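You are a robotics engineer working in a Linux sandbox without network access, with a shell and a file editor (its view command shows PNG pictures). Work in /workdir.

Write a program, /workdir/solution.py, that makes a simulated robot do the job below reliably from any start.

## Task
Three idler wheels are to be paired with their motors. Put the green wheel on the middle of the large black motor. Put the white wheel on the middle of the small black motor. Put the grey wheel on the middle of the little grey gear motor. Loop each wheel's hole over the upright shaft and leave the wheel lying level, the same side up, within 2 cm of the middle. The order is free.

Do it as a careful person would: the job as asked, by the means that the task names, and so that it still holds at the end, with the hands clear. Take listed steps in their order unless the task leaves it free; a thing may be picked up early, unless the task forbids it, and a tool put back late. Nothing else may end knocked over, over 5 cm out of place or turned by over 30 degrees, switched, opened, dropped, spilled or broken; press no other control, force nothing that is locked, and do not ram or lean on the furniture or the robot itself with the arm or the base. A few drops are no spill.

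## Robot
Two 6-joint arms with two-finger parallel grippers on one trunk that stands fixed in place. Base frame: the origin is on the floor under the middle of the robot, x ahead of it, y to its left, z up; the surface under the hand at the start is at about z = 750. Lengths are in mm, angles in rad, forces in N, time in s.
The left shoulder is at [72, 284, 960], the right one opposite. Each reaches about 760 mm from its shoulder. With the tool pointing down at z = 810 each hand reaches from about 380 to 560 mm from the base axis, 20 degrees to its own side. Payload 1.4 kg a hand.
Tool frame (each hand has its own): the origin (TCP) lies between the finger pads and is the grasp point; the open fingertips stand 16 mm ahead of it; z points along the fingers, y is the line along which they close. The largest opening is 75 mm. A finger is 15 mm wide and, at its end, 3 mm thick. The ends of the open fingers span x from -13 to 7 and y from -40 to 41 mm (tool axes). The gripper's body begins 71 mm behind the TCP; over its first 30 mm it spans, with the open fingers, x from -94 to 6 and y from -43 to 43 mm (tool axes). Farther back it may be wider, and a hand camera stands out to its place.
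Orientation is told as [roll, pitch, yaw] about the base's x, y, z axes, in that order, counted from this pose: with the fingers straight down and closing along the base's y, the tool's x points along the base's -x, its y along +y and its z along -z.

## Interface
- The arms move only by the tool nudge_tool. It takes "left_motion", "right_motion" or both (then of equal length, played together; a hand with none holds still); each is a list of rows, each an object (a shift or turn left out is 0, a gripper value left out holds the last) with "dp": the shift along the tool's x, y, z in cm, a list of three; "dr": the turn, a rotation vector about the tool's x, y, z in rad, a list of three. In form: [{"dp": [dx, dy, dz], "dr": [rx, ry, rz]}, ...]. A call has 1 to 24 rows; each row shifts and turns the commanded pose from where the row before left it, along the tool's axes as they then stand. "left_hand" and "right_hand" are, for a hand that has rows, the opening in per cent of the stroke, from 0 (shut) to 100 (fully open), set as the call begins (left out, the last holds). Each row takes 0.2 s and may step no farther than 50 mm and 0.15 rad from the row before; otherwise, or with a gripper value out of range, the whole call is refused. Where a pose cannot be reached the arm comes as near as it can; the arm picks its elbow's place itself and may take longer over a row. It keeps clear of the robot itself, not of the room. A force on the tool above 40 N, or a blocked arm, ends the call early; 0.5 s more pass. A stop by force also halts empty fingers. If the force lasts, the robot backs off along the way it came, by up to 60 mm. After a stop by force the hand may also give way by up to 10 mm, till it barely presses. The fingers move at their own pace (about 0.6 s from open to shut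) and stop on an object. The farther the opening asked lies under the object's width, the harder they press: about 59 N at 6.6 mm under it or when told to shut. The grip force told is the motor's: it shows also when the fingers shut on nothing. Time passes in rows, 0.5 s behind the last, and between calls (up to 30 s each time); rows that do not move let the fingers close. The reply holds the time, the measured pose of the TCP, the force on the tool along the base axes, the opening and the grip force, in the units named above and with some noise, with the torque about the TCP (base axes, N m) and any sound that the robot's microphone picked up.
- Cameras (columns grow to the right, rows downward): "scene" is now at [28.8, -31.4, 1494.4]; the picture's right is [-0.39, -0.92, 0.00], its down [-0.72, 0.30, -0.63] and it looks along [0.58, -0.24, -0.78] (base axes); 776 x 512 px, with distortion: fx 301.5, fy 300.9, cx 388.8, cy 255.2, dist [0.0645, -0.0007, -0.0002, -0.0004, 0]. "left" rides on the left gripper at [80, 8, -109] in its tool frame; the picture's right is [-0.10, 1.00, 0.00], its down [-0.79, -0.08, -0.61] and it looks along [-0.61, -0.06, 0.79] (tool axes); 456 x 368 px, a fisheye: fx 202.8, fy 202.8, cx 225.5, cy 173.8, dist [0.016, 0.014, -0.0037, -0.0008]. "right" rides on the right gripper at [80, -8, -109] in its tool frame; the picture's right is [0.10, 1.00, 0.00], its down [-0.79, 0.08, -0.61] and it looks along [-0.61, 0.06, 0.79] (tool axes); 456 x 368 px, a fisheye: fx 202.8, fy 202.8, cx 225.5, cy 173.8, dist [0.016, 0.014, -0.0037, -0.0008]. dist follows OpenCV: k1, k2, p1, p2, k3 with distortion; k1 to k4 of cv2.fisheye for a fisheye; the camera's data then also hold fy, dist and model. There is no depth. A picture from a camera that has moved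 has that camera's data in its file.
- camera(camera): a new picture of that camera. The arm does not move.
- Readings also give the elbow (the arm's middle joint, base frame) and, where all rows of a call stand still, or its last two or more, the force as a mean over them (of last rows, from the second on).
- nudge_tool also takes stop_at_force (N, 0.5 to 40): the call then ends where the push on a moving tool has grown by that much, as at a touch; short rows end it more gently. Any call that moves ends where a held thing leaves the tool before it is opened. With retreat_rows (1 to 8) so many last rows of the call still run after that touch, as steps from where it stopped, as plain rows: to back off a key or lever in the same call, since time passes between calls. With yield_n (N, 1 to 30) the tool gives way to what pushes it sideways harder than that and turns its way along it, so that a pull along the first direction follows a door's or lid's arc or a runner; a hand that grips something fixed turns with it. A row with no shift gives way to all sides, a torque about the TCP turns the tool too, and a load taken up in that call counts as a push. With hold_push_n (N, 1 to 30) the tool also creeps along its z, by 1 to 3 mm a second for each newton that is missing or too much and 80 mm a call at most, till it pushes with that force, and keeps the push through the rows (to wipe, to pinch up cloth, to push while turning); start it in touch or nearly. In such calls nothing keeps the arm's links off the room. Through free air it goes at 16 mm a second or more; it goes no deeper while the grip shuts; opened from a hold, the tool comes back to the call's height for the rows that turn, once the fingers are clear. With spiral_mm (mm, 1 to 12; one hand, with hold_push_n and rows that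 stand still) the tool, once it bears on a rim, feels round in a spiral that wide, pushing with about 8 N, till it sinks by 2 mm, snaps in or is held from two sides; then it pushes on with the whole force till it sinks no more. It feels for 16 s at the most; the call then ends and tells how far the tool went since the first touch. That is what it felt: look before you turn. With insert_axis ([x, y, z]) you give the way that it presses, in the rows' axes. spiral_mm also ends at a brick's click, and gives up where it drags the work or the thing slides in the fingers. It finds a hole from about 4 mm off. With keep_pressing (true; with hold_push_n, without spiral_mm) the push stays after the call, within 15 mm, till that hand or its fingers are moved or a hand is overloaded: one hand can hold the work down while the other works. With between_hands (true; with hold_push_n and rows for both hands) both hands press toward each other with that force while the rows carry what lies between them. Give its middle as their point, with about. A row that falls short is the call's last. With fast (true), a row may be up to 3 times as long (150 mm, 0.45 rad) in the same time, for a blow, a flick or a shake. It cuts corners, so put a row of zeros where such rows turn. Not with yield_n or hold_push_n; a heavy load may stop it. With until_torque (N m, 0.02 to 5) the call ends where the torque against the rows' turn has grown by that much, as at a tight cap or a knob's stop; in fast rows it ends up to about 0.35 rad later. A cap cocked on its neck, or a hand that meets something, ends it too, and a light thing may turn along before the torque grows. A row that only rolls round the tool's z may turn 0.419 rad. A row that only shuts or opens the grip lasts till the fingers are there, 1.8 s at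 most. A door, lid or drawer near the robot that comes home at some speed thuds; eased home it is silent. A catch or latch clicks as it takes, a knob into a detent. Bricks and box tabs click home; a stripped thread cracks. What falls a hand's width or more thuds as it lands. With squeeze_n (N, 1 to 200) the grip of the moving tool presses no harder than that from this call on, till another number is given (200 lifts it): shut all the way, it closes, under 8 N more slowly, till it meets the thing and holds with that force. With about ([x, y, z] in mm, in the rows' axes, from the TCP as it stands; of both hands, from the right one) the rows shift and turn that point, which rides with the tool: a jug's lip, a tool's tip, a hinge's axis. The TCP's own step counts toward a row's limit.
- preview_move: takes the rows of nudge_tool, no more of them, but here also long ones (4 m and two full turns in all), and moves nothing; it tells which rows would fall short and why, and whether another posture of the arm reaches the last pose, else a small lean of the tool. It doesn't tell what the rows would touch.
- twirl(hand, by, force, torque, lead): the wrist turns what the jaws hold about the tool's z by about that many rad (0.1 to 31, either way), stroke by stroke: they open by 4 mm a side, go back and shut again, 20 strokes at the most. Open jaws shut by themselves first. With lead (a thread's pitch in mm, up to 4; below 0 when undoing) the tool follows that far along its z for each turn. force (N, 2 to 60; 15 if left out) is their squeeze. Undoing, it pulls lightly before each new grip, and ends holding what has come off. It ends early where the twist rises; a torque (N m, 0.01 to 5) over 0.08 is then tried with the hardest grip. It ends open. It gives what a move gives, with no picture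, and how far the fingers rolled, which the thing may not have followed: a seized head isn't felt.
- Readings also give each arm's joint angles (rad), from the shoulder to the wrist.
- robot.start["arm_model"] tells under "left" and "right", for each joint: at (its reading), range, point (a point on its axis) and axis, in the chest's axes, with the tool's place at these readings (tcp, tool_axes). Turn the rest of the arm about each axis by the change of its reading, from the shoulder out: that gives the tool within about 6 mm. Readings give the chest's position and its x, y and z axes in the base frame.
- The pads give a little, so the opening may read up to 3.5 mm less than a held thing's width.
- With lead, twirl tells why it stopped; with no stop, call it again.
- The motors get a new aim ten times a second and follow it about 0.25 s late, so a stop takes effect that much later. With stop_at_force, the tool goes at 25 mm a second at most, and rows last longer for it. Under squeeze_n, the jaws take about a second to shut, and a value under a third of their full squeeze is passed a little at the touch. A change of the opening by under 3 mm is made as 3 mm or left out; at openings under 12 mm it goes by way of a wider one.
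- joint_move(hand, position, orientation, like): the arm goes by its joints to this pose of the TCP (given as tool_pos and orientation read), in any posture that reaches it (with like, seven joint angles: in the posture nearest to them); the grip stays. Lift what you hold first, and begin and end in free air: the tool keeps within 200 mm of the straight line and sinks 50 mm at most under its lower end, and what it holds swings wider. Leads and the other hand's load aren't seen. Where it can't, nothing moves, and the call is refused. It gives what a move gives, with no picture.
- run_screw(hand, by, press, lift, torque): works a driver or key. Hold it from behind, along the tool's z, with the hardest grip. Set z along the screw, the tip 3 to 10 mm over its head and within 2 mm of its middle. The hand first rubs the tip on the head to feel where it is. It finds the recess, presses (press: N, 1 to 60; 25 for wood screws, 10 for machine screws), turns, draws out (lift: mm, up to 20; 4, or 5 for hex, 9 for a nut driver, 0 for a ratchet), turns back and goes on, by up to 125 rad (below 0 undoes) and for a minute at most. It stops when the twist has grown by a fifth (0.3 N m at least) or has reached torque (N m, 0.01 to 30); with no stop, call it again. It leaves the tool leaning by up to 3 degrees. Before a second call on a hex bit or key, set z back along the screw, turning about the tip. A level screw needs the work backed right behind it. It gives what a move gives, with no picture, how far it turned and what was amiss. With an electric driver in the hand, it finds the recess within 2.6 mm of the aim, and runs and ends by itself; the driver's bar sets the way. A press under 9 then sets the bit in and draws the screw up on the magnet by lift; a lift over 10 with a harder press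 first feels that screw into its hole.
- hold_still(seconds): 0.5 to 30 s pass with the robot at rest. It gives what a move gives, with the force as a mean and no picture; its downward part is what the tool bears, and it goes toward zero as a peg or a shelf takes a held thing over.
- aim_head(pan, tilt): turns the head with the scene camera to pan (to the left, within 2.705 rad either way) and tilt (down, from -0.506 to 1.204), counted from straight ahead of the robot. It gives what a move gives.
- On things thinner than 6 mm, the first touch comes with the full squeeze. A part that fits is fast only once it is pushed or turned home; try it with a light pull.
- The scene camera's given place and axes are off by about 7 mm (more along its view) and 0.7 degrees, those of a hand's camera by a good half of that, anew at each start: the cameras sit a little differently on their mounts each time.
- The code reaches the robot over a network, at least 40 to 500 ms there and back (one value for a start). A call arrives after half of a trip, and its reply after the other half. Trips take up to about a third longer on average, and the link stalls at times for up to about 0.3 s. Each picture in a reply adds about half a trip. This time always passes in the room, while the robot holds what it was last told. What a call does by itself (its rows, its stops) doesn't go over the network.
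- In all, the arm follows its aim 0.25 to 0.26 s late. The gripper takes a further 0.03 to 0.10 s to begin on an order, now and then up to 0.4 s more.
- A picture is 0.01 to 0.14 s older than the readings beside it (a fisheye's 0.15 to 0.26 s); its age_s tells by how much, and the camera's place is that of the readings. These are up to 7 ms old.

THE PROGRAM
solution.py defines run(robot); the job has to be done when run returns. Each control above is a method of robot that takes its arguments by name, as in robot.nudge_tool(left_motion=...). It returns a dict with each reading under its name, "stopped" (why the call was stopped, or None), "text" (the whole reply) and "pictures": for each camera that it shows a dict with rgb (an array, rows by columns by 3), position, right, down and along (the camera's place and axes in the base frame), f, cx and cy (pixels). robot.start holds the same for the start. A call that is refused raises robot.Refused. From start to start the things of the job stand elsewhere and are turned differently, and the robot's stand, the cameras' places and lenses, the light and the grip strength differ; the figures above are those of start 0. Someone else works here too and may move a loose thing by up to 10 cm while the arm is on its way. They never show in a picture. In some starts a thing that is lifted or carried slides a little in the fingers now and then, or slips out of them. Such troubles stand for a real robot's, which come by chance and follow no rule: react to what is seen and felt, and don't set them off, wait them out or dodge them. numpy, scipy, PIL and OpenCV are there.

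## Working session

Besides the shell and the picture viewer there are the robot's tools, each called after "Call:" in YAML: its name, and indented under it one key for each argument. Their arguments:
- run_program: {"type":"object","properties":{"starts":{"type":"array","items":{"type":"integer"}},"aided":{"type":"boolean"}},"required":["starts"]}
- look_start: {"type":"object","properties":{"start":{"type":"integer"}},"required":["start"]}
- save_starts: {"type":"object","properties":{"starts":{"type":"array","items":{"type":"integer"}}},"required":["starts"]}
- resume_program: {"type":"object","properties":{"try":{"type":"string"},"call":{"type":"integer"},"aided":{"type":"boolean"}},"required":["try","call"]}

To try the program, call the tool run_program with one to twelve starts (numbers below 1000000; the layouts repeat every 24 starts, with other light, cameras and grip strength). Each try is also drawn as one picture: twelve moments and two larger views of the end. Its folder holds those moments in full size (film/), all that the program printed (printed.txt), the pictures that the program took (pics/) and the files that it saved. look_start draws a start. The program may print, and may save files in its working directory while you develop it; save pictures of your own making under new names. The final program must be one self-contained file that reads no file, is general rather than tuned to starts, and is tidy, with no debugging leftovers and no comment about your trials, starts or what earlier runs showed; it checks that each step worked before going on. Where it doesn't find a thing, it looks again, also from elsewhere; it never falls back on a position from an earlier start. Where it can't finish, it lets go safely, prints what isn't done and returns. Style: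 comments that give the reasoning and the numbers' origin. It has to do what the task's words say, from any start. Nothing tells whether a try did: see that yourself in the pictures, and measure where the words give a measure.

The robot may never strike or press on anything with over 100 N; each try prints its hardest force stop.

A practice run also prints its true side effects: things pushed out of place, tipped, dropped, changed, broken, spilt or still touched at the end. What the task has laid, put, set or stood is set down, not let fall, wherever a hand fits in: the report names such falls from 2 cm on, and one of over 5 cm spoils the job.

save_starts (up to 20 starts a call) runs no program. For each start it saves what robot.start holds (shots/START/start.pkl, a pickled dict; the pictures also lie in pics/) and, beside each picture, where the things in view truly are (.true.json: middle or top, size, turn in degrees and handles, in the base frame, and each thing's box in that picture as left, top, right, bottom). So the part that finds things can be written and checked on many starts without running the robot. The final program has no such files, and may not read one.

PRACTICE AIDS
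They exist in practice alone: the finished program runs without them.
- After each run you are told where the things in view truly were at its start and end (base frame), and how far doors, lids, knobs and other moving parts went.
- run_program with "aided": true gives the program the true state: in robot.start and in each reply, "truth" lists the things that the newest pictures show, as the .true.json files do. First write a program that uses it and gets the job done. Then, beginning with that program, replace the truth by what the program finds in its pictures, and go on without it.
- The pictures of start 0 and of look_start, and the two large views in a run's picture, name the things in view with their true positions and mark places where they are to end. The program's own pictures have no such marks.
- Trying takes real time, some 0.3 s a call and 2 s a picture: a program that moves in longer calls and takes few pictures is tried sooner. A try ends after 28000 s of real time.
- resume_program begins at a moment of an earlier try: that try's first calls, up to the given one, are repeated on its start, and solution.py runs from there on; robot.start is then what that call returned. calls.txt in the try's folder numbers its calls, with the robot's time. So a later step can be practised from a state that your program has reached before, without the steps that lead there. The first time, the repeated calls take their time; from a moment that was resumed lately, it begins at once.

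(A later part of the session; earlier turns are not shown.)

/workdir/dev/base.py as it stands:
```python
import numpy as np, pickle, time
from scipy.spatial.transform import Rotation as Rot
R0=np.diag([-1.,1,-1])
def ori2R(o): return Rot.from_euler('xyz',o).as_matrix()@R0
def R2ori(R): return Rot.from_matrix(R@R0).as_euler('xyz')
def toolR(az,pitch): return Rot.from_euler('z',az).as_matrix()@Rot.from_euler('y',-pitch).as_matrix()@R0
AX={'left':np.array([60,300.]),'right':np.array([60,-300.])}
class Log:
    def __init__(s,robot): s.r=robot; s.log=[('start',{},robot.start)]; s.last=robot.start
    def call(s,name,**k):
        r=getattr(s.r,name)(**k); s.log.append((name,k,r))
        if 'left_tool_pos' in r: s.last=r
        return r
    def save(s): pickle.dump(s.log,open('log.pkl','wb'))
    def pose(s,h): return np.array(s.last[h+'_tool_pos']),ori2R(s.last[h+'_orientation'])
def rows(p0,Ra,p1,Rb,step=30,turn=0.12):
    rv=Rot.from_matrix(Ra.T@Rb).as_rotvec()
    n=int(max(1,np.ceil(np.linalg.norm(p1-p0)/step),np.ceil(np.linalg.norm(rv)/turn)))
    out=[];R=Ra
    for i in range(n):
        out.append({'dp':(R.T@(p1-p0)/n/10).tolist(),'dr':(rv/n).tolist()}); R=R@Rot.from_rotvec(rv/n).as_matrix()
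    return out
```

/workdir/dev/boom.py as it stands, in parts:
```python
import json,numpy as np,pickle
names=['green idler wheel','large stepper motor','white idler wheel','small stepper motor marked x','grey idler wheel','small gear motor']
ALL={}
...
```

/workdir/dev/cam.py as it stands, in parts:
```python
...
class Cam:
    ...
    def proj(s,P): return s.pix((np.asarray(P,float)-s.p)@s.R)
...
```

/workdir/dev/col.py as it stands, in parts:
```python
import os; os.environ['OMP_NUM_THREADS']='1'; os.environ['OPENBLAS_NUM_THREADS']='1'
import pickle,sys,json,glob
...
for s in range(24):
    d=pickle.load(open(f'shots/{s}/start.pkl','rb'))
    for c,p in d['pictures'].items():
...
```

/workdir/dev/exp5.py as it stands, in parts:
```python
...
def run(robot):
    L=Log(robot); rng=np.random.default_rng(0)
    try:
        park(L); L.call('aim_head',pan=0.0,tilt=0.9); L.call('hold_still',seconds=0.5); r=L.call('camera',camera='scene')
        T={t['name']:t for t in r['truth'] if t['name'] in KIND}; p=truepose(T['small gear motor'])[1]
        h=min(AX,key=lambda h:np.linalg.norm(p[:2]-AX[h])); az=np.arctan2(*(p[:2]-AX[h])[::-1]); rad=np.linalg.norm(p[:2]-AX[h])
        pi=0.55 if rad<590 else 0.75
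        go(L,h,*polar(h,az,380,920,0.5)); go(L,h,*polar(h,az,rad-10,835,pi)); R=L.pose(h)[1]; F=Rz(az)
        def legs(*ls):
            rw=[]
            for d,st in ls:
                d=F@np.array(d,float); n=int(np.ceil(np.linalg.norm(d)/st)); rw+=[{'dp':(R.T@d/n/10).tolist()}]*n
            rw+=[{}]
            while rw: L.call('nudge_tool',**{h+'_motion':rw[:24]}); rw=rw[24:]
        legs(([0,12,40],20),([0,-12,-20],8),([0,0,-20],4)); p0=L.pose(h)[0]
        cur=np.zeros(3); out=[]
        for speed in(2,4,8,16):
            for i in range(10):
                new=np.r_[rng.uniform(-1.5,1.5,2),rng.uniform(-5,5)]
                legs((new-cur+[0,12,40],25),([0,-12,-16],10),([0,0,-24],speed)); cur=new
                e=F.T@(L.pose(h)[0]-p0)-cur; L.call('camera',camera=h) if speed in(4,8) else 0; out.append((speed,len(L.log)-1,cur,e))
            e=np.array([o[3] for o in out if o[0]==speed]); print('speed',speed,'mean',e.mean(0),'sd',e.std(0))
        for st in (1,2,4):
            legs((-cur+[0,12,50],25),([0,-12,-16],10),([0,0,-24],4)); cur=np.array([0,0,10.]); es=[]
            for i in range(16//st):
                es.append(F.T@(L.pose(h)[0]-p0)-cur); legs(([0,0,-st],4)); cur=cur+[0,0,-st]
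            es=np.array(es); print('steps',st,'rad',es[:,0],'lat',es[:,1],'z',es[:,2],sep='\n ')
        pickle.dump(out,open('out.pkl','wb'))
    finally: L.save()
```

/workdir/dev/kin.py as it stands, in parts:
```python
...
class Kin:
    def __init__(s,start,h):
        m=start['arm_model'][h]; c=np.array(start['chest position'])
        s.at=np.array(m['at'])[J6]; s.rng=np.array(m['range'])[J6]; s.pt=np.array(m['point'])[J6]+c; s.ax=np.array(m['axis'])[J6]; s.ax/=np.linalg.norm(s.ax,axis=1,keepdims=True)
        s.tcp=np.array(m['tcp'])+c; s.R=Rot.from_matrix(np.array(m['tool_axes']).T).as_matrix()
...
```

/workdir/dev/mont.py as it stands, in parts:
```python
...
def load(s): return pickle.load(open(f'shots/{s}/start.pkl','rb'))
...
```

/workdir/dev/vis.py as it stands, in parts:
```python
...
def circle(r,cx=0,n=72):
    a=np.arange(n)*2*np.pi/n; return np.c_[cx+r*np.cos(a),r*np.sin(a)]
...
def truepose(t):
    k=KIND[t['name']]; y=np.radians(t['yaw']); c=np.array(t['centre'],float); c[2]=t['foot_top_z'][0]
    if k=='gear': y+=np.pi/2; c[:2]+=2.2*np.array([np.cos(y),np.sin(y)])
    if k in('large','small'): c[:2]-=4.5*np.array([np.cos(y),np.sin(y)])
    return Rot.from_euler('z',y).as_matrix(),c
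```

View /workdir/dev/m0.png

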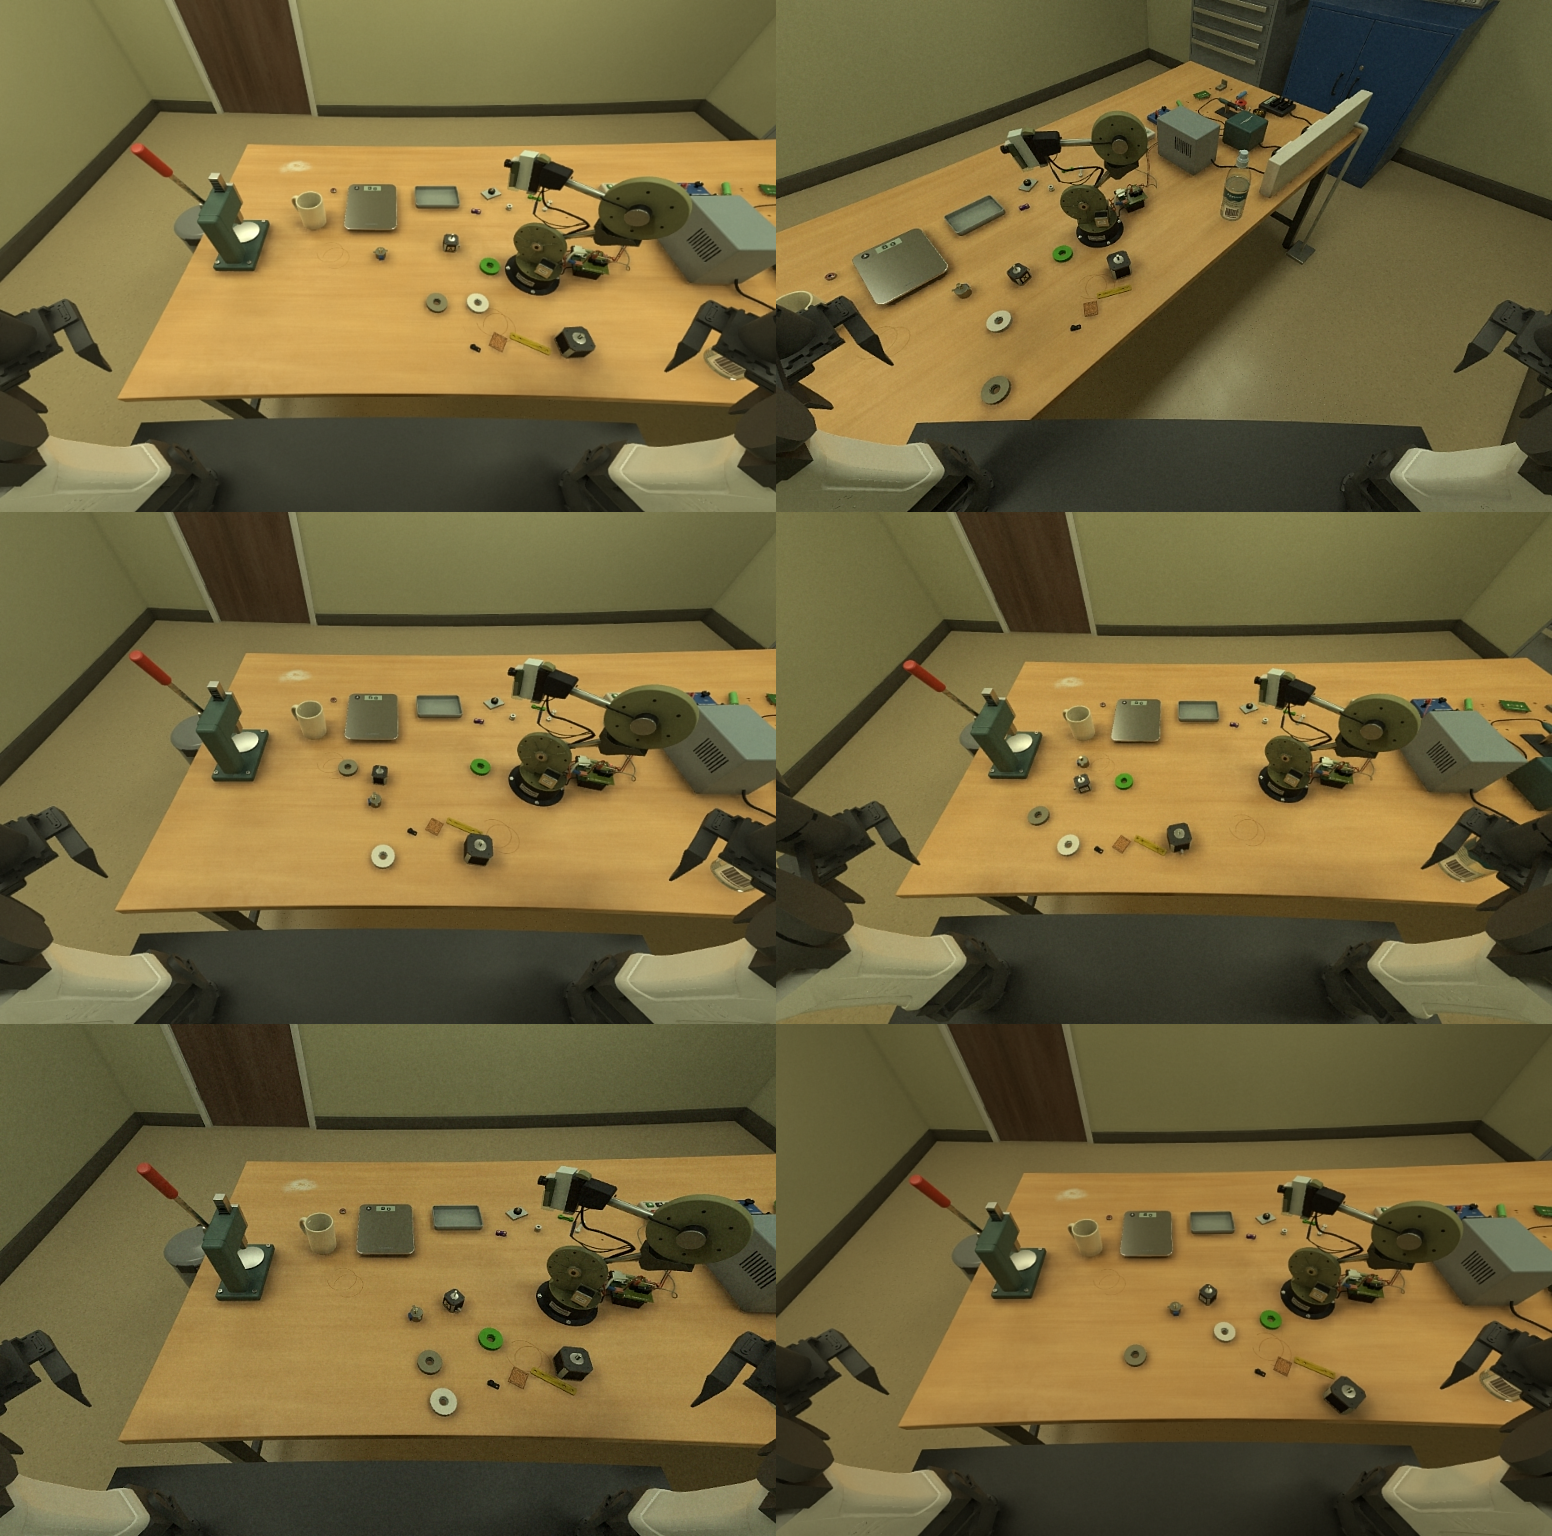

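```bash
cd /workdir; python3 - <<'E'
import pickle,glob,numpy as np,cv2,sys
sys.path.insert(0,'dev')
from base import *
from cam import Cam
ims=[]
def add(run,sel):
    log=pickle.load(open(run+'/log.pkl','rb')); last=None
    for n,k,r in log:
        if 'left_tool_pos' in r: last=r
        if n=='camera' and k['camera']!='scene':
            h=k['camera']; g=last[h+'_finger_gap']
            if not sel(g): continue
            p=r['pictures'][h]; c=Cam(p); R=ori2R(last[h+'_orientation']); t=np.array(last[h+'_tool_pos'])
            im=cv2.resize(np.clip(p['rgb']*1.6,0,255).astype(np.uint8)[60:330,60:400],None,fx=2.3,fy=2.3,interpolation=cv2.INTER_CUBIC)
            for s in(1,-1):
                for P in([7,g/2,16],[7,g/2+3,16],[-8,g/2,16],[7,g/2,-10],[7,g/2,-40],[7,g/2,-71]):
                    uv=(c.proj(t+R@(np.array(P)*[1,s,1]))-60+.5)*2.3-.5; cv2.circle(im,tuple(int(x) for x in uv),2,(255,0,0),-1)
            ims.append(im); print(run,h,g)
add('runs/007_start7',lambda g:g<70); ims[:]=ims[:1]+ims[2:3]
add('runs/005_start2',lambda g:g<70); ims[:]=ims[:4]
cv2.imwrite('dev/m0.png',np.vstack([np.hstack(ims[i:i+2]) for i in (0,2)])[:,:,::-1])
E
```

```text
runs/007_start7 right 45.1
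runs/007_start7 right 23.0
runs/007_start7 right 0.0
runs/005_start2 left 53.0
runs/005_start2 left 52.6
runs/005_start2 left 52.3
```

View /workdir/dev/m0.png

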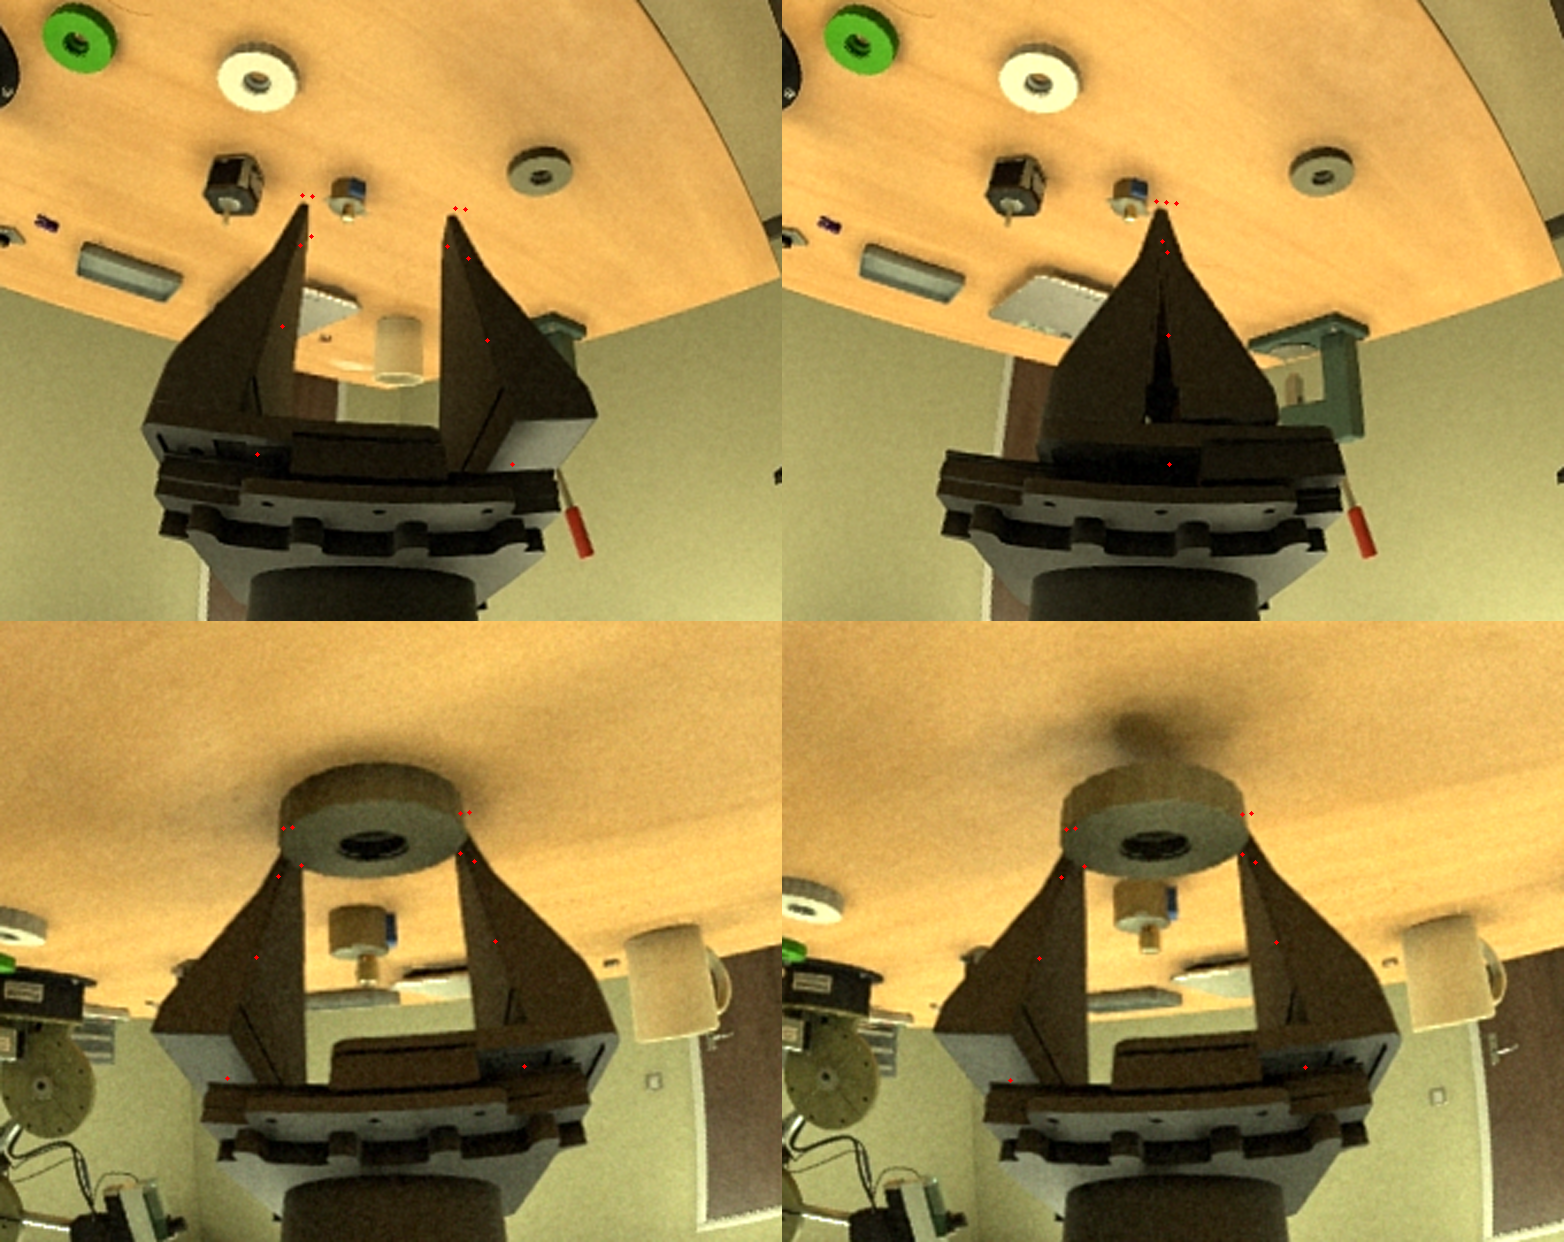

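```bash
mkdir -p /workdir/src; cd /workdir; cat > src/a_see.py <<'E'
"""Put three idler wheels on the shafts of their motors.

The head camera maps the bench while both arms are parked. For each pair a
plan picks the arm and the lean of the tool that reach both parts and keep
clear of the rest. The arms truly lie centimetres from where they are read, so
all close work is steered by the hand camera: outline models of the wheel and
the motor are fitted in one picture, and only their offset is acted on.

Lengths are in mm and angles in rad.
"""
import itertools

import cv2
import numpy as np
from scipy.spatial.transform import Rotation

BENCH = 750.0  # height of the bench, as the task gives it
UP = np.array([0.0, 0.0, 1.0])


class Setback(Exception):
    """A step did not work out; the bench has to be looked at anew."""


# ------------------------------------------------------------------ geometry

def turn(vector):
    """The rotation matrix of a rotation vector."""
    return Rotation.from_rotvec(vector).as_matrix()


def turn_vector(matrix):
    return Rotation.from_matrix(matrix).as_rotvec()


def turn_onto(a, b):
    """The least rotation that takes unit vector a to unit vector b."""
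    axis = np.cross(a, b)
    sine = np.linalg.norm(axis)
    return turn(axis * np.arctan2(sine, a @ b) / max(sine, 1e-9))


def angle_between(a, b):
    return np.arccos(np.clip(a @ b, -1, 1))


def length(vectors):
    return np.linalg.norm(vectors, axis=-1)


def at_height(xy, z):
    return np.concatenate([xy, np.full(xy.shape[:-1] + (1,), z)], -1)


class Pose:
    """A frame with axes R (columns) and origin t; @ chains poses and points."""

    def __init__(self, R, t):
        self.R, self.t = np.array(R, float), np.array(t, float)

    def __matmul__(self, other):
        if isinstance(other, Pose):
            return Pose(self.R @ other.R, self @ other.t)
        return np.asarray(other, float) @ self.R.T + self.t

    def inverse(self):
        return Pose(self.R.T, -self.t @ self.R)

    def shifted(self, shift):
        return Pose(self.R, self.t + shift)

    @property
    def up(self):
        return self.R[:, 2]


# --------------------------------------------------------------------- parts

def circle(radius, x=0.0, corners=72):
    angles = np.arange(corners) * 2 * np.pi / corners
    return np.c_[x + radius * np.cos(angles), radius * np.sin(angles)]


def box(x0, x1, half_width):
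    return np.array([[x0, -half_width], [x1, -half_width], [x1, half_width], [x0, half_width]])


def octagon(a, chamfer):
    b = a - chamfer
    return np.array([[a, -b], [a, b], [b, a], [-b, a], [-a, b], [-a, -b], [-b, -a], [b, -a]])


class Prism:
    """An upright convex prism; `shows` names the edges that a picture has."""

    def __init__(self, corners, bottom, top, shows, solid=True):
        self.corners, self.bottom, self.top = corners, bottom, top
        self.shows, self.solid, self.round = shows, solid, len(corners) > 8
        sides = np.roll(corners, -1, 0) - corners
        self.girth = np.r_[0, np.cumsum(length(sides))]
        self.along = sides / length(sides)[:, None]
        self.outward = np.c_[self.along[:, 1], -self.along[:, 0]]
        self.normals = np.r_[at_height(self.outward, 0), [UP, -UP]]
        self.offsets = np.r_[(self.outward * corners).sum(1), top, -bottom]

    def edges(self, eye, step):
        """Rows of point and direction along the edges that face the eye."""
        front = ((eye[:2] - self.corners) * self.outward).sum(1) > 0
        run = np.arange(step / 2, self.girth[-1], step)
        side = np.searchsorted(self.girth, run) - 1
        rim = self.corners[side] + self.along[side] * (run - self.girth[side])[:, None]
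        along = at_height(self.along[side], 0)
        rows = [np.zeros((0, 6))]
        if "top" in self.shows:
            rows.append(np.c_[at_height(rim, self.top), along][front[side] | (eye[2] > self.top)])
        if "bottom" in self.shows:
            rows.append(np.c_[at_height(rim, self.bottom), along][front[side]])
        if "sides" in self.shows:
            before = np.roll(front, 1)
            for corner in self.corners[front != before if self.round else front | before]:
                heights = np.arange(self.bottom + step / 2, self.top, step)
                rows.append(np.reshape([[*corner, z, *UP] for z in heights], (-1, 6)))
        return np.vstack(rows)

    def hides(self, points, eye):
        """Whether the line from each point to the eye passes through."""
        outside = points @ self.normals.T - self.offsets + 0.05
        rate = (eye - points) @ self.normals.T
        cross = -outside / np.where(np.abs(rate) < 1e-9, 1e-9, rate)
        return np.where(rate < 0, cross, 0).max(1) < np.where(rate >= 0, cross, 1).min(1)


class Part:
    """A wheel or motor, with its origin under the middle of its body.

    The sizes were measured by fitting the prisms to close pictures from all
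    sides. `face` is a ring on the top face (inner and outer radius, height)
    and `colour` that ring's colour against the bench, see Picture.colours.
    """

    def __init__(self, name, prisms, radius, face, colour, spread, yaws, seat=0.0, shaft=None):
        self.name, self.prisms, self.radius, self.face = name, prisms, radius, face
        self.colour, self.spread, self.yaws = np.array(colour), np.array(spread), yaws
        self.height = max(prism.top for prism in prisms)
        self.seat = seat  # a motor's face that the wheel comes to lie on
        if shaft:
            self.shaft_x, shaft_radius = shaft
            self.play = BORE - shaft_radius

    def outline(self, eye, step):
        """Points and directions of all the edges that the eye sees."""
        rows = []
        for prism in self.prisms:
            edges = prism.edges(eye, step)
            for other in self.prisms:
                if other.solid and other is not prism:
                    edges = edges[~other.hides(edges[:, :3], eye)]
            rows.append(edges)
        return np.hsplit(np.vstack(rows), 2)


BORE = 7.0  # radius of a wheel's hole at its underside; above it is widened
ALL_EDGES = "top bottom sides"


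def idler_wheel(name, colour, spread):
    prisms = [Prism(circle(27.94), 0, 11.96, ALL_EDGES),
              Prism(circle(11.19), 11, 11.96, "top", solid=False)]
    return Part(name, prisms, 28, (14, 25, 12), colour, spread, [0.0])


def stepper_motor(name, half, chamfers, levels, boss, shaft):
    """Two end caps with a core between them, then a boss and the shaft."""
    cap, core = (octagon(half, chamfer) for chamfer in chamfers)
    core_bottom, core_top, top, seat, tip = levels
    prisms = [Prism(cap, 0, core_bottom, "bottom"),
              Prism(core, core_bottom, core_top, "bottom sides"),
              Prism(cap, core_top, top, "top bottom"),
              Prism(circle(boss), top, seat, "top"),
              Prism(circle(shaft), seat, tip, "top sides")]
    return Part(name, prisms, length(cap[0]), (boss + 2, half - 1, top),
                (0.45, -0.03, -0.7), (0.25, 0.14, 0.45), np.radians(range(0, 90, 10)),
                seat, (0.0, shaft))


def gear_motor(name):
    """A can with two ears and a plug; a thick hub stands off its middle."""
    shaft_x, hub = 3.96, 5.93
    prisms = [Prism(circle(15.77), 0.33, 22.08, "bottom sides"),
              Prism(circle(15.53), 22.08, 23.08, "top"),
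              Prism(circle(hub, shaft_x), 30, 37.15, "sides"),
              Prism(circle(5.42, shaft_x), 37.15, 38.15, "top"),
              Prism(box(-3.36, 3.36, 22.07), 21.97, 22.77, "top"),
              Prism(box(14.04, 19.98, 7.22), 3.05, 18.56, ALL_EDGES)]
    return Part(name, prisms, 22, (6, 14, 23), (0.42, 0.0, -0.3), (0.2, 0.12, 0.35),
                np.radians(range(0, 360, 15)), 23.08, (shaft_x, hub))


MOTOR_OF = {
    idler_wheel("green wheel", (0.14, 0.77, -0.02), (0.3, 0.25, 0.35)):
        stepper_motor("large motor", 28.26, (8.22, 7.62), (6.49, 43.56, 48.61, 49.92, 66.45),
                      13.28, 3.77),
    idler_wheel("white wheel", (0.54, -0.04, 0.28), (0.2, 0.12, 0.2)):
        stepper_motor("small motor", 20.9, (6.16, 5.62), (6.67, 32.95, 37.81, 39.16, 59.27),
                      9.73, 2.48),
    idler_wheel("grey wheel", (0.39, 0.0, -0.22), (0.17, 0.12, 0.2)):
        gear_motor("gear motor"),
}
PARTS = [*MOTOR_OF, *MOTOR_OF.values()]


# ------------------------------------------------------------------ pictures

class Sighting:
    """A part's pose as fitted in a picture; quality is the share of its
    outline that lies on an edge there."""

    def __init__(self, pose, quality):
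        self.pose, self.quality = pose, quality


class Grid:
    """Square cells of the bench round a centre."""

    CELL = 2.0

    def __init__(self, centre, reach_x, reach_y):
        self.x = centre[0] + np.arange(-reach_x, reach_x + 1, self.CELL)
        self.y = centre[1] + np.arange(-reach_y, reach_y + 1, self.CELL)
        self.xy = np.stack(np.meshgrid(self.x, self.y, indexing="ij"), -1)

    def read(self, values, xy):
        cell = np.round((xy - self.xy[0, 0]) / self.CELL).astype(int)
        return values[cell[..., 0].clip(0, len(self.x) - 1), cell[..., 1].clip(0, len(self.y) - 1)]

    def ring(self, inner, outer):
        """A filter that takes the mean over a ring."""
        steps = np.arange(-(outer // self.CELL), outer // self.CELL + 1) * self.CELL
        radius = np.hypot(*np.meshgrid(steps, steps))
        inside = ((radius >= inner) & (radius <= outer)).astype(np.float32)
        return inside / inside.sum()


class Picture:
    """A camera picture with its lens, and the ways to find parts in it."""

    def __init__(self, data):
        axes = np.array([data["right"], data["down"], data["along"]], float).T
        self.camera = Pose(Rotation.from_matrix(axes).as_matrix(), data["position"])
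        self.focal = np.array([data["f"], data["fy"]])
        self.centre = np.array([data["cx"], data["cy"]])
        self.distortion, self.fisheye = data["dist"], data["model"] == "fisheye"
        # How far the bench's height and slope may be from what the camera's
        # given place says: the head is off by 7 mm and 0.7 degrees, a hand
        # by a centimetre or two and up to 6 degrees.
        self.height_doubt, self.tilt_doubt = (20.0, 0.07) if self.fisheye else (3.0, 0.015)
        rgb = np.asarray(data["rgb"], np.float32)
        self.hidden = np.zeros(rgb.shape[:2], np.uint8)
        # Blur mixes light, so only in linear light is an edge where it seems.
        self.light = cv2.GaussianBlur((rgb / 255) ** 2.2, (0, 0), 0.5)
        # In logarithms the lamp's colour and strength are mere offsets:
        # blue against red, green against both, and brightness.
        red, green, blue = cv2.split(np.log(rgb + 6))
        self.colours = np.dstack([blue - red, green - (red + blue) / 2, green])
        smooth = cv2.GaussianBlur(np.log(rgb + 25), (0, 0), 1.0)
        dx, dy = cv2.Sobel(smooth, -1, 1, 0) / 8, cv2.Sobel(smooth, -1, 0, 1) / 8
        self.slopes = np.dstack([(dx * dx).sum(2), 2 * (dx * dy).sum(2), (dy * dy).sum(2)])

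    def project(self, points):
        """Pixels of points in the base frame, by OpenCV's lens models."""
        x, y, z = np.moveaxis((points - self.camera.t) @ self.camera.R, -1, 0)
        if self.fisheye:
            radius = np.hypot(x, y) + 1e-9
            angle = np.arctan2(radius, z)
            gain = angle / radius * np.polyval([*self.distortion[::-1], 1], angle ** 2)
            u, v = x * gain, y * gain
        else:
            k1, k2, p1, p2, k3 = self.distortion
            x, y = x / np.maximum(z, 1), y / np.maximum(z, 1)
            r2 = np.minimum(x * x + y * y, 9)
            gain = np.polyval([k3, k2, k1, 1], r2)
            u = x * gain + 2 * p1 * x * y + p2 * (r2 + 2 * x * x)
            v = y * gain + 2 * p2 * x * y + p1 * (r2 + 2 * y * y)
        return np.stack([u, v], -1) * self.focal + self.centre

    def pixel_rates(self, points):
        """How each point's pixel changes with its x, y and z."""
        pixels = self.project(points)
        return np.stack([self.project(points + 0.01 * axis) - pixels for axis in np.eye(3)], -1) / 0.01

    def shows(self, pixels):
        rows, columns = self.hidden.shape
        u, v = np.moveaxis(np.round(pixels).astype(int), -1, 0)
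        inside = (u > 3) & (u < columns - 4) & (v > 3) & (v < rows - 4)
        return inside & (self.hidden[v.clip(0, rows - 1), u.clip(0, columns - 1)] == 0)

    def hide(self, wheel, pose):
        """Leave out of later fits what a wheel covers, and its blurred rim."""
        body = wheel.prisms[0]
        rims = np.vstack([at_height(body.corners, z) for z in (body.bottom, body.top)])
        hull = cv2.convexHull(np.round(self.project(pose @ rims)).astype(np.int32))
        cv2.fillConvexPoly(self.hidden, hull, 1)
        cv2.polylines(self.hidden, [hull], True, 1, 5)

    def outline(self, part, pose, spacing):
        """Visible outline points with their pixels, normals and weights."""
        pixel_size = length(pose.t - self.camera.t) / self.focal[0]
        points, directions = part.outline(pose.inverse() @ self.camera.t, spacing * pixel_size)
        points = pose @ points
        pixels = self.project(points)
        along = (self.project(points + 0.1 * directions @ pose.R.T) - pixels) / 0.1
        normals = np.c_[along[:, 1], -along[:, 0]] / length(along)[:, None]
        weights = np.minimum(length(along) * pixel_size, 1)  # foreshortened edges count less
        seen = self.shows(pixels)
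        return points[seen], pixels[seen], normals[seen], weights[seen]

    def slide(self, part, pose, reach):
        """Shift the outline by up to `reach` pixels onto the best edges;
        returns how well these run along it, and the shifted pose."""
        points, pixels, normals, weights = self.outline(part, pose, 2.0)
        if len(points) < 10:
            return -1.0, pose
        shifts = np.mgrid[-reach:reach + 1, -reach:reach + 1].reshape(2, -1).T
        u, v = np.moveaxis(np.round(pixels).astype(int) + shifts[:, None], -1, 0)
        rows, columns = self.hidden.shape
        slopes = self.slopes[v.clip(0, rows - 1), u.clip(0, columns - 1)]
        across = (slopes * np.c_[normals[:, 0] ** 2, normals.prod(1), normals[:, 1] ** 2]).sum(-1)
        total = slopes[..., 0] + slopes[..., 2]
        scores = (2 * across - total) / (total + 0.04 ** 2) @ weights / weights.sum()
        best = scores.argmax()
        return scores[best], pose.shifted(np.linalg.pinv(self.pixel_rates(points.mean(0))) @ shifts[best])

    def nearest_edges(self, pixels, normals, reach):
        """Offset and contrast of the best edge along each normal."""
        steps = np.arange(-reach - 1, reach + 1.01, 0.5)
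        sideways = 0.7 * np.c_[-normals[:, 1], normals[:, 0]]
        profiles = sum(
            cv2.remap(self.light, (start[:, None] + steps[:, None] * normals[:, None]).astype(np.float32),
                      None, cv2.INTER_CUBIC, borderMode=cv2.BORDER_REPLICATE)
            for start in (pixels - sideways, pixels + sideways)) / 2
        slope = length(profiles[:, 2:] - profiles[:, :-2])
        before, here, after = slope[:, :-2], slope[:, 1:-1], slope[:, 2:]
        contrast = here / (length(profiles[:, 2:-2]) + 0.02) * ((here > before) & (here >= after))
        peak = steps[2:-2] + 0.25 * (before - after) / np.minimum(before - 2 * here + after, -1e-9)
        best = np.arange(len(pixels)), (contrast * np.exp(-0.5 * (steps[2:-2] / (0.6 * reach)) ** 2)).argmax(1)
        return np.where(contrast[best] > 0, peak[best], 0), contrast[best]

    def fit(self, part, guess, tilt_doubt=None, yaw_doubt=0.3):
        """Fit the pose to the edges by robust least squares, near a guess."""
        tilt_doubt = tilt_doubt or self.tilt_doubt
        prior = np.array([100, 100, self.height_doubt, tilt_doubt, tilt_doubt, yaw_doubt]) ** -2.0
        pose = guess
        for reach in (3, 3, 2, 2, 1.5, 1.5):
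            points, pixels, normals, weights = self.outline(part, pose, 1.3)
            if len(points) < 15:
                return Sighting(pose, 0.0)
            offsets, contrast = self.nearest_edges(pixels, normals, reach)
            rates = np.einsum("ni,nij->nj", normals, self.pixel_rates(points))
            rates = np.c_[rates, np.cross(points - pose.t, rates) @ pose.R]
            back = np.r_[guess.t - pose.t, turn_vector(pose.R.T @ guess.R)]
            trust, misses = weights * contrast ** 2 / (contrast ** 2 + 0.12 ** 2), offsets
            for _ in range(4):
                weighted = rates.T * trust / (1 + (4 * misses / reach) ** 2)
                step = np.linalg.solve(weighted @ rates + np.diag(prior), weighted @ offsets + prior * back)
                misses = offsets - rates @ step
            pose = Pose(pose.R @ turn(step[3:]), pose.t + step[:3])
        return Sighting(pose, weights[(np.abs(misses) < 0.7) & (contrast > 0.08)].sum() / weights.sum())

    def follow(self, part, guess, reach, **doubts):
        """Find again a part that is within `reach` pixels of the guess."""
        return self.fit(part, self.slide(part, guess, reach)[1], **doubts)

    def from_above(self, grid, height):
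        """The grid's colours at a height, against the bench round each cell,
        with which cells are seen and which show bare bench."""
        pixels = self.project(at_height(grid.xy, BENCH + height)).astype(np.float32)
        colours, seen = cv2.remap(self.colours, pixels, None, cv2.INTER_LINEAR), self.shows(pixels)
        # The bench is the reddest of the wide surfaces, and fills much of the grid.
        samples = colours[seen] if seen.any() else colours[0]
        colours -= np.median(samples[samples[:, 0] <= np.median(samples[:, 0])], 0)
        bare = seen & (cv2.blur(colours[..., 0], (2, 2)) < 0.22) & (np.abs(colours[..., 1]) < 0.25)
        bare &= colours[..., 2] > -0.8  # shadows are lighter than this, black parts darker
        weight = cv2.blur(bare.astype(np.float32), (61, 61))[..., None] + 1e-3
        return colours - cv2.blur(colours * bare[..., None], (61, 61)) / weight, seen, bare

    def likely_places(self, part, grid, lift):
        """Cells where the part's top face shows, with bench all round it."""
        inner, outer, height = part.face
        colours, seen, bare_above = self.from_above(grid, height + lift)
        bare_below = self.from_above(grid, 0)[2]
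        match = seen * np.exp(-0.5 * (((colours - part.colour) / part.spread) ** 2).sum(-1))
        score = cv2.filter2D(match.astype(np.float32), -1, grid.ring(inner, outer))
        # Beyond the part the bench shows at the face's height, before it at the foot's.
        bare = bare_above | bare_below
        around = np.mean([np.roll(bare, np.round(offset / grid.CELL).astype(int), (0, 1))
                          for offset in circle(part.radius + 5, corners=16)], 0)
        score *= around
        peaks = np.argwhere((score == cv2.dilate(score, np.ones((11, 11)))) & (score > 0.1))
        return sorted(((score[i, j], grid.xy[i, j]) for i, j in peaks), key=lambda p: -p[0])[:4]

    def find(self, part, grid, lift=0.0):
        """All sightings of a part on the grid, `lift` above the bench, as
        (score, sighting) with the best first."""
        found = []
        for score, xy in self.likely_places(part, grid, lift):
            sight = at_height(xy, BENCH + lift + part.face[2]) - self.camera.t
            depths, reach = ((0.9, 1.0, 1.1), 6) if self.fisheye else ((1.0,), 2)
            guesses = [Pose(turn(yaw * UP), self.camera.t + depth * sight - part.face[2] * UP)
                       for yaw in part.yaws for depth in depths]
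            slid = sorted((self.slide(part, guess, reach) for guess in guesses), key=lambda s: -s[0])
            best = max((self.fit(part, pose) for _, pose in slid[:3]), key=lambda s: s.quality)
            found.append((score * best.quality ** 2, best))
        return sorted(found, key=lambda f: -f[0])
E
cat > dev/tfind.py <<'E'
import os; os.environ['OMP_NUM_THREADS']='1'; os.environ['OPENBLAS_NUM_THREADS']='1'
import sys,pickle,json,glob,time
sys.path.insert(0,'src'); from a_see import *
np.set_printoptions(precision=2,suppress=True,linewidth=200)
NAME={'green idler wheel':'green wheel','white idler wheel':'white wheel','grey idler wheel':'grey wheel','large stepper motor':'large motor','small stepper motor marked x':'small motor','small gear motor':'gear motor'}
P={p.name:p for p in PARTS}
def truepose(t):
    n=NAME[t['name']]; y=np.radians(t['yaw']); c=np.array(t['centre'],float); c[2]=t['foot_top_z'][0]
    if n=='gear motor': y+=np.pi/2; c[:2]+=(2.2-3.96)*np.array([np.cos(y),np.sin(y)])
    elif 'motor' in n: c[:2]-=4.5*np.array([np.cos(y),np.sin(y)])
    return Pose(turn(y*UP),c)
if __name__=='__main__':
  sets=[]
  for run in sorted(glob.glob('runs/00[67]*')):
    for n,k,r in pickle.load(open(run+'/log.pkl','rb')):
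        if n=='camera' and k['camera']=='scene': sets.append((run[5:],r['pictures']['scene'],r['truth']))
  for s in range(24):
    sets.append((str(s),pickle.load(open(f'shots/{s}/start.pkl','rb'))['pictures']['scene'],json.load(open(f'shots/{s}/pics/000_scene.true.json'))['things']))
  g=Grid((500,0),340,700)
  for tag,p,tr in sets:
    t0=time.time(); pic=Picture(p); T={NAME[t['name']]:t for t in tr if t['name'] in NAME}; out=''
    for part in PARTS:
        f=pic.find(part,g); t=T.get(part.name); tp=truepose(t).t if t else np.zeros(3)
        good=[(s,x) for s,x in f if length(x.pose.t-tp)<25]; bad=[s for s,x in f if length(x.pose.t-tp)>=25]
        out+=' | '+(f'{good[0][0]:.2f} q{good[0][1].quality:.2f} e{length(good[0][1].pose.t[:2]-tp[:2]):2.0f}' if good else '--    box     ' if t and 'box' in t else '              ')+f' {max(bad+[0]):.2f}'
    print(f'{tag:12}',out,f'{time.time()-t0:.1f}')
E
python3 dev/tfind.py
```

```text
006_start24   | 0.85 q0.99 e 3 0.00 | 0.83 q0.94 e 3 0.06 | 0.76 q0.91 e 3 0.06 | 0.68 q0.86 e 4 0.09 | 0.51 q0.78 e 3 0.09 | 0.52 q0.80 e 2 0.18 2.2
006_start24   | 0.82 q0.96 e 4 0.00 | 0.83 q0.94 e 4 0.00 | 0.91 q0.99 e 3 0.10 | 0.54 q0.77 e 5 0.10 | 0.49 q0.76 e 3 0.08 | 0.60 q0.85 e 2 0.14 2.2
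006_start27   | 0.81 q0.96 e 7 0.00 | 0.87 q0.97 e 6 0.02 | 0.76 q0.93 e 4 0.21 | 0.49 q0.77 e 6 0.05 | 0.52 q0.79 e 6 0.03 | 0.60 q0.87 e 6 0.13 1.6
006_start27   | 0.89 q1.00 e 7 0.00 | 0.79 q0.92 e 6 0.03 |                0.14 | 0.48 q0.75 e 6 0.10 | 0.50 q0.77 e 6 0.16 | 0.64 q0.87 e 6 0.30 1.4
007_start14   | 0.83 q0.98 e 8 0.00 | 0.85 q0.94 e 7 0.05 | 0.80 q0.97 e 9 0.04 | 0.59 q0.82 e 8 0.10 | 0.53 q0.80 e 9 0.10 | 0.77 q0.95 e 9 0.13 1.4
007_start19   | 0.88 q0.98 e 9 0.03 | 0.78 q0.90 e 8 0.06 | 0.80 q0.93 e10 0.09 | 0.65 q0.85 e 5 0.11 | 0.48 q0.77 e11 0.15 | 0.43 q0.82 e12 0.15 1.4
007_start20   | 0.88 q0.96 e 5 0.03 | 0.74 q0.91 e 2 0.05 | 0.89 q0.97 e 4 0.07 | 0.54 q0.80 e 5 0.11 | 0.47 q0.77 e 6 0.12 | 0.69 q0.91 e 4 0.12 1.5
007_start7    | 0.90 q0.98 e 4 0.02 | 0.81 q0.93 e 4 0.06 | 0.82 q0.93 e 6 0.06 | 0.54 q0.78 e 2 0.08 | 0.59 q0.84 e 5 0.12 | 0.44 q0.72 e 6 0.17 1.4
0             | 0.82 q0.98 e 7 0.00 | 0.78 q0.93 e 8 0.02 | 0.22 q0.76 e 8 0.05 | 0.15 q0.51 e 6 0.08 | 0.16 q0.59 e 7 0.08 |                0.15 1.4
1             | 0.86 q0.96 e21 0.02 | 0.83 q0.94 e15 0.05 | --    box      0.08 | 0.48 q0.76 e14 0.08 | 0.62 q0.84 e20 0.08 | 0.52 q0.83 e19 0.17 1.5
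2             | 0.75 q0.94 e20 0.01 | 0.92 q0.97 e17 0.03 | 0.35 q0.81 e16 0.09 | 0.57 q0.82 e20 0.08 | 0.52 q0.78 e19 0.06 | --    box      0.14 1.5
3             | 0.83 q0.97 e13 0.01 | 0.81 q0.95 e10 0.03 | 0.84 q0.96 e11 0.10 | 0.15 q0.50 e12 0.08 | 0.53 q0.80 e13 0.13 | --    box      0.18 1.4
4             | 0.92 q0.99 e21 0.04 | 0.30 q0.73 e18 0.08 |                0.01 | 0.47 q0.75 e18 0.10 | 0.58 q0.84 e23 0.09 |                0.04 1.5
5             | 0.86 q0.96 e 4 0.00 | 0.78 q0.94 e 7 0.06 |                0.05 | 0.71 q0.90 e 6 0.09 | 0.50 q0.78 e 7 0.07 | 0.36 q0.77 e 7 0.18 1.5
6             | 0.67 q0.96 e 4 0.00 | 0.83 q0.94 e 5 0.04 | 0.67 q0.93 e 5 0.11 | 0.53 q0.80 e 5 0.07 | 0.39 q0.76 e 2 0.12 | 0.42 q0.73 e 6 0.12 1.9
7             | 0.92 q1.00 e 9 0.01 | 0.82 q0.94 e 9 0.01 | --    box      0.01 | 0.47 q0.77 e 6 0.09 | 0.54 q0.80 e10 0.14 | 0.24 q0.64 e10 0.15 1.6
8             | 0.90 q0.97 e14 0.01 | 0.84 q0.95 e10 0.01 | --    box      0.06 | 0.54 q0.78 e12 0.08 | 0.49 q0.76 e14 0.08 | 0.57 q0.86 e13 0.15 1.6
9             | 0.68 q0.95 e 6 0.00 | 0.81 q0.93 e 6 0.01 | 0.13 q0.67 e 8 0.01 | 0.43 q0.76 e 8 0.05 | 0.51 q0.78 e 4 0.07 |                0.15 1.6
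10            | 0.91 q0.98 e 7 0.00 | 0.74 q0.87 e 7 0.07 | --    box      0.07 | 0.50 q0.80 e 5 0.06 | 0.52 q0.78 e 9 0.06 | 0.52 q0.86 e 9 0.11 1.5
11            | 0.91 q0.99 e14 0.01 | 0.87 q0.95 e12 0.00 |                0.05 | 0.52 q0.76 e11 0.06 | 0.46 q0.74 e14 0.06 | 0.60 q0.86 e13 0.14 1.5
12            | 0.75 q0.92 e13 0.00 | 0.51 q0.87 e11 0.01 | --    box      0.06 | 0.47 q0.76 e11 0.08 | 0.50 q0.82 e18 0.15 | 0.60 q0.86 e16 0.04 1.4
13            | 0.86 q0.96 e 4 0.01 | 0.79 q0.97 e 8 0.04 | 0.84 q0.96 e 6 0.02 | 0.58 q0.88 e 5 0.12 | 0.49 q0.77 e 5 0.10 | 0.37 q0.82 e 7 0.10 1.5
14            | 0.85 q0.99 e10 0.00 | 0.86 q0.95 e 9 0.01 |                0.07 | 0.58 q0.82 e10 0.07 | 0.22 q0.65 e10 0.13 | --    box      0.10 1.4
15            | 0.79 q0.91 e 0 0.01 | 0.76 q0.88 e 2 0.02 |                0.05 | 0.20 q0.61 e 2 0.06 | 0.49 q0.79 e 2 0.08 | 0.58 q0.90 e 1 0.11 1.5
16            | 0.85 q0.97 e15 0.02 | 0.77 q0.89 e16 0.03 | 0.79 q0.97 e16 0.10 | 0.53 q0.82 e16 0.07 | --    box      0.08 |                0.12 1.5
17            | 0.89 q0.99 e 1 0.00 | 0.12 q0.62 e 1 0.07 |                0.02 | 0.62 q0.83 e 1 0.12 | 0.53 q0.78 e 2 0.11 |                0.13 1.5
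18            | 0.94 q1.00 e16 0.01 | 0.88 q0.95 e10 0.03 | 0.77 q0.93 e 9 0.05 | 0.34 q0.78 e14 0.10 | 0.55 q0.86 e17 0.07 | 0.47 q0.86 e16 0.12 1.6
19            | 0.90 q0.99 e10 0.00 | 0.87 q0.96 e 8 0.05 | 0.81 q0.95 e10 0.02 | 0.25 q0.64 e 5 0.11 | 0.51 q0.80 e12 0.07 | 0.46 q0.81 e12 0.11 1.6
20            | 0.91 q0.99 e 5 0.01 | 0.75 q0.89 e 3 0.02 | --    box      0.03 | --    box      0.06 | 0.47 q0.75 e 6 0.13 |                0.16 1.6
21            | 0.85 q0.96 e10 0.02 | 0.81 q0.94 e11 0.05 | 0.81 q0.94 e11 0.10 | 0.45 q0.73 e10 0.09 | 0.52 q0.78 e10 0.13 | 0.39 q0.71 e11 0.15 2.0
22            | 0.88 q0.96 e17 0.01 | 0.81 q0.90 e17 0.03 | --    box      0.06 | 0.47 q0.72 e16 0.07 | 0.52 q0.77 e17 0.10 | --    box      0.21 2.1
23            | 0.87 q0.99 e13 0.00 | 0.72 q0.91 e11 0.02 | 0.33 q0.78 e11 0.01 | 0.50 q0.75 e12 0.07 | 0.49 q0.77 e13 0.13 |                0.12 2.1
```

```bash
cd /workdir; cat > dev/tfind2.py <<'E'
import sys; sys.path.insert(0,'dev')
from tfind import *
sets=[]
for run in sorted(glob.glob('runs/00[4567]*')):
    for i,(n,k,r) in enumerate(pickle.load(open(run+'/log.pkl','rb'))):
        if n=='camera' and k['camera']!='scene': sets.append((run[5:]+f':{i}',r['pictures'][k['camera']],r['truth']))
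res={p.name:[] for p in PARTS}
for tag,p,tr in sets[::2]:
    pic=Picture(p); T={NAME[t['name']]:t for t in tr if t['name'] in NAME}
    for part in PARTS:
        t=T.get(part.name)
        if not t or 'box' not in t: continue
        tp=truepose(t).t; d=tp-pic.camera.t; u=pic.project(tp)
        if length(d)>330 or tp[2]>752 or not(20<u[1]<140 and 60<u[0]<400): continue
        t0=time.time(); f=pic.find(part,Grid(tp,130,130))
        good=[(s,x) for s,x in f if length(x.pose.t-tp)<45]; bad=[s for s,x in f if length(x.pose.t-tp)>=45]
        row=(good[0][0],good[0][1].quality,length(good[0][1].pose.t-tp),good[0][1].pose.t[2]-750) if good else (0,0,0,0)
        res[part.name].append(row+(max(bad+[0]),time.time()-t0))
        if row[0]<0.25: print(tag,part.name,np.array(row),'el',round(np.degrees(np.arcsin(-d[2]/length(d)))),'d',round(length(d)),u)
for k,v in res.items():
    v=np.array(v); print(k,len(v)); print(np.percentile(v,[0,10,50,100],0))
E
python3 dev/tfind2.py
```

```text
green wheel 0Traceback (most recent call last):
  File "/workdir/dev/tfind2.py", line 21, in <module>
    v=np.array(v); print(k,len(v)); print(np.percentile(v,[0,10,50,100],0))
                                          ~~~~~~~~~~~~~^^^^^^^^^^^^^^^^^^^
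    return _quantile_unchecked(
        a, q, axis, out, overwrite_input, method, keepdims, weights)
    return _ureduce(a,
                    func=_quantile_ureduce_func,
    ...<5 lines>...
                    overwrite_input=overwrite_input,
                    method=method)
    r = func(a, **kwargs)
    result = _quantile(arr,
                       quantiles=q,
    ...<2 lines>...
                       out=out,
                       weights=wgt)
    slices_having_nans = np.isnan(arr[-1, ...])
                                  ~~~^^^^^^^^^
IndexError: index -1 is out of bounds for axis 0 with size 0
```

```bash
cd /workdir; sed -i "s/if not t or 'box' not in t: continue/if not t: continue/" dev/tfind2.py; python3 dev/tfind2.py
```

```text
005_start2:30 grey wheel [ 0.09  0.85 14.26  4.58] el 29 d 136 [229.81 128.37]
005_start2:150 gear motor [ 0.12  0.35 24.13 -0.52] el 33 d 176 [242.71 108.75]
007_start19:170 small motor [ 0.2   0.65 38.36  7.03] el 26 d 222 [ 76.47 112.54]
007_start7:150 gear motor [ 0.25  0.64  9.64 -4.47] el 33 d 301 [287.93 137.62]
007_start7:158 small motor [0 0 0 0] el 25 d 224 [186.71 122.36]
green wheel 13
[[ 0.32  0.71  1.6  -5.17  0.    0.03]
 [ 0.48  0.94  3.8  -4.27  0.    0.04]
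 [ 0.86  0.97  5.68 -2.39  0.    0.1 ]
 [ 0.92  1.   20.09 16.54  0.02  0.13]]
white wheel 15
[[ 0.52  0.81  2.87 -4.92  0.    0.11]
 [ 0.61  0.84  3.17 -3.28  0.    0.11]
 [ 0.71  0.89 12.56  1.2   0.    0.13]
 [ 0.9   0.98 26.98 14.74  0.08  0.2 ]]
grey wheel 33
[[ 0.09  0.85  1.61 -7.42  0.    0.06]
 [ 0.57  0.87  2.94 -5.17  0.    0.11]
 [ 0.78  0.93 10.73 -1.32  0.01  0.13]
 [ 0.93  0.98 17.1  10.9   0.12  0.22]]
large motor 19
[[ 0.37  0.7   2.34 -5.45  0.    0.22]
 [ 0.43  0.78  2.83 -5.35  0.    0.54]
 [ 0.48  0.86  5.67 -2.2   0.02  0.7 ]
 [ 0.71  0.94 12.87  4.86  0.05  1.06]]
small motor 40
[[ 0.    0.    0.   -7.49  0.    0.42]
 [ 0.48  0.79  2.75 -4.38  0.01  0.49]
 [ 0.62  0.89  5.36 -2.43  0.03  0.6 ]
 [ 0.79  0.97 38.36 11.57  0.15  0.88]]
gear motor 43
[[ 0.12  0.35  1.3  -6.    0.    0.7 ]
 [ 0.38  0.79  2.33 -3.96  0.03  0.9 ]
 [ 0.49  0.87  8.45 -1.18  0.07  1.04]
 [ 0.69  0.97 25.7  14.8   0.19  1.34]]
```

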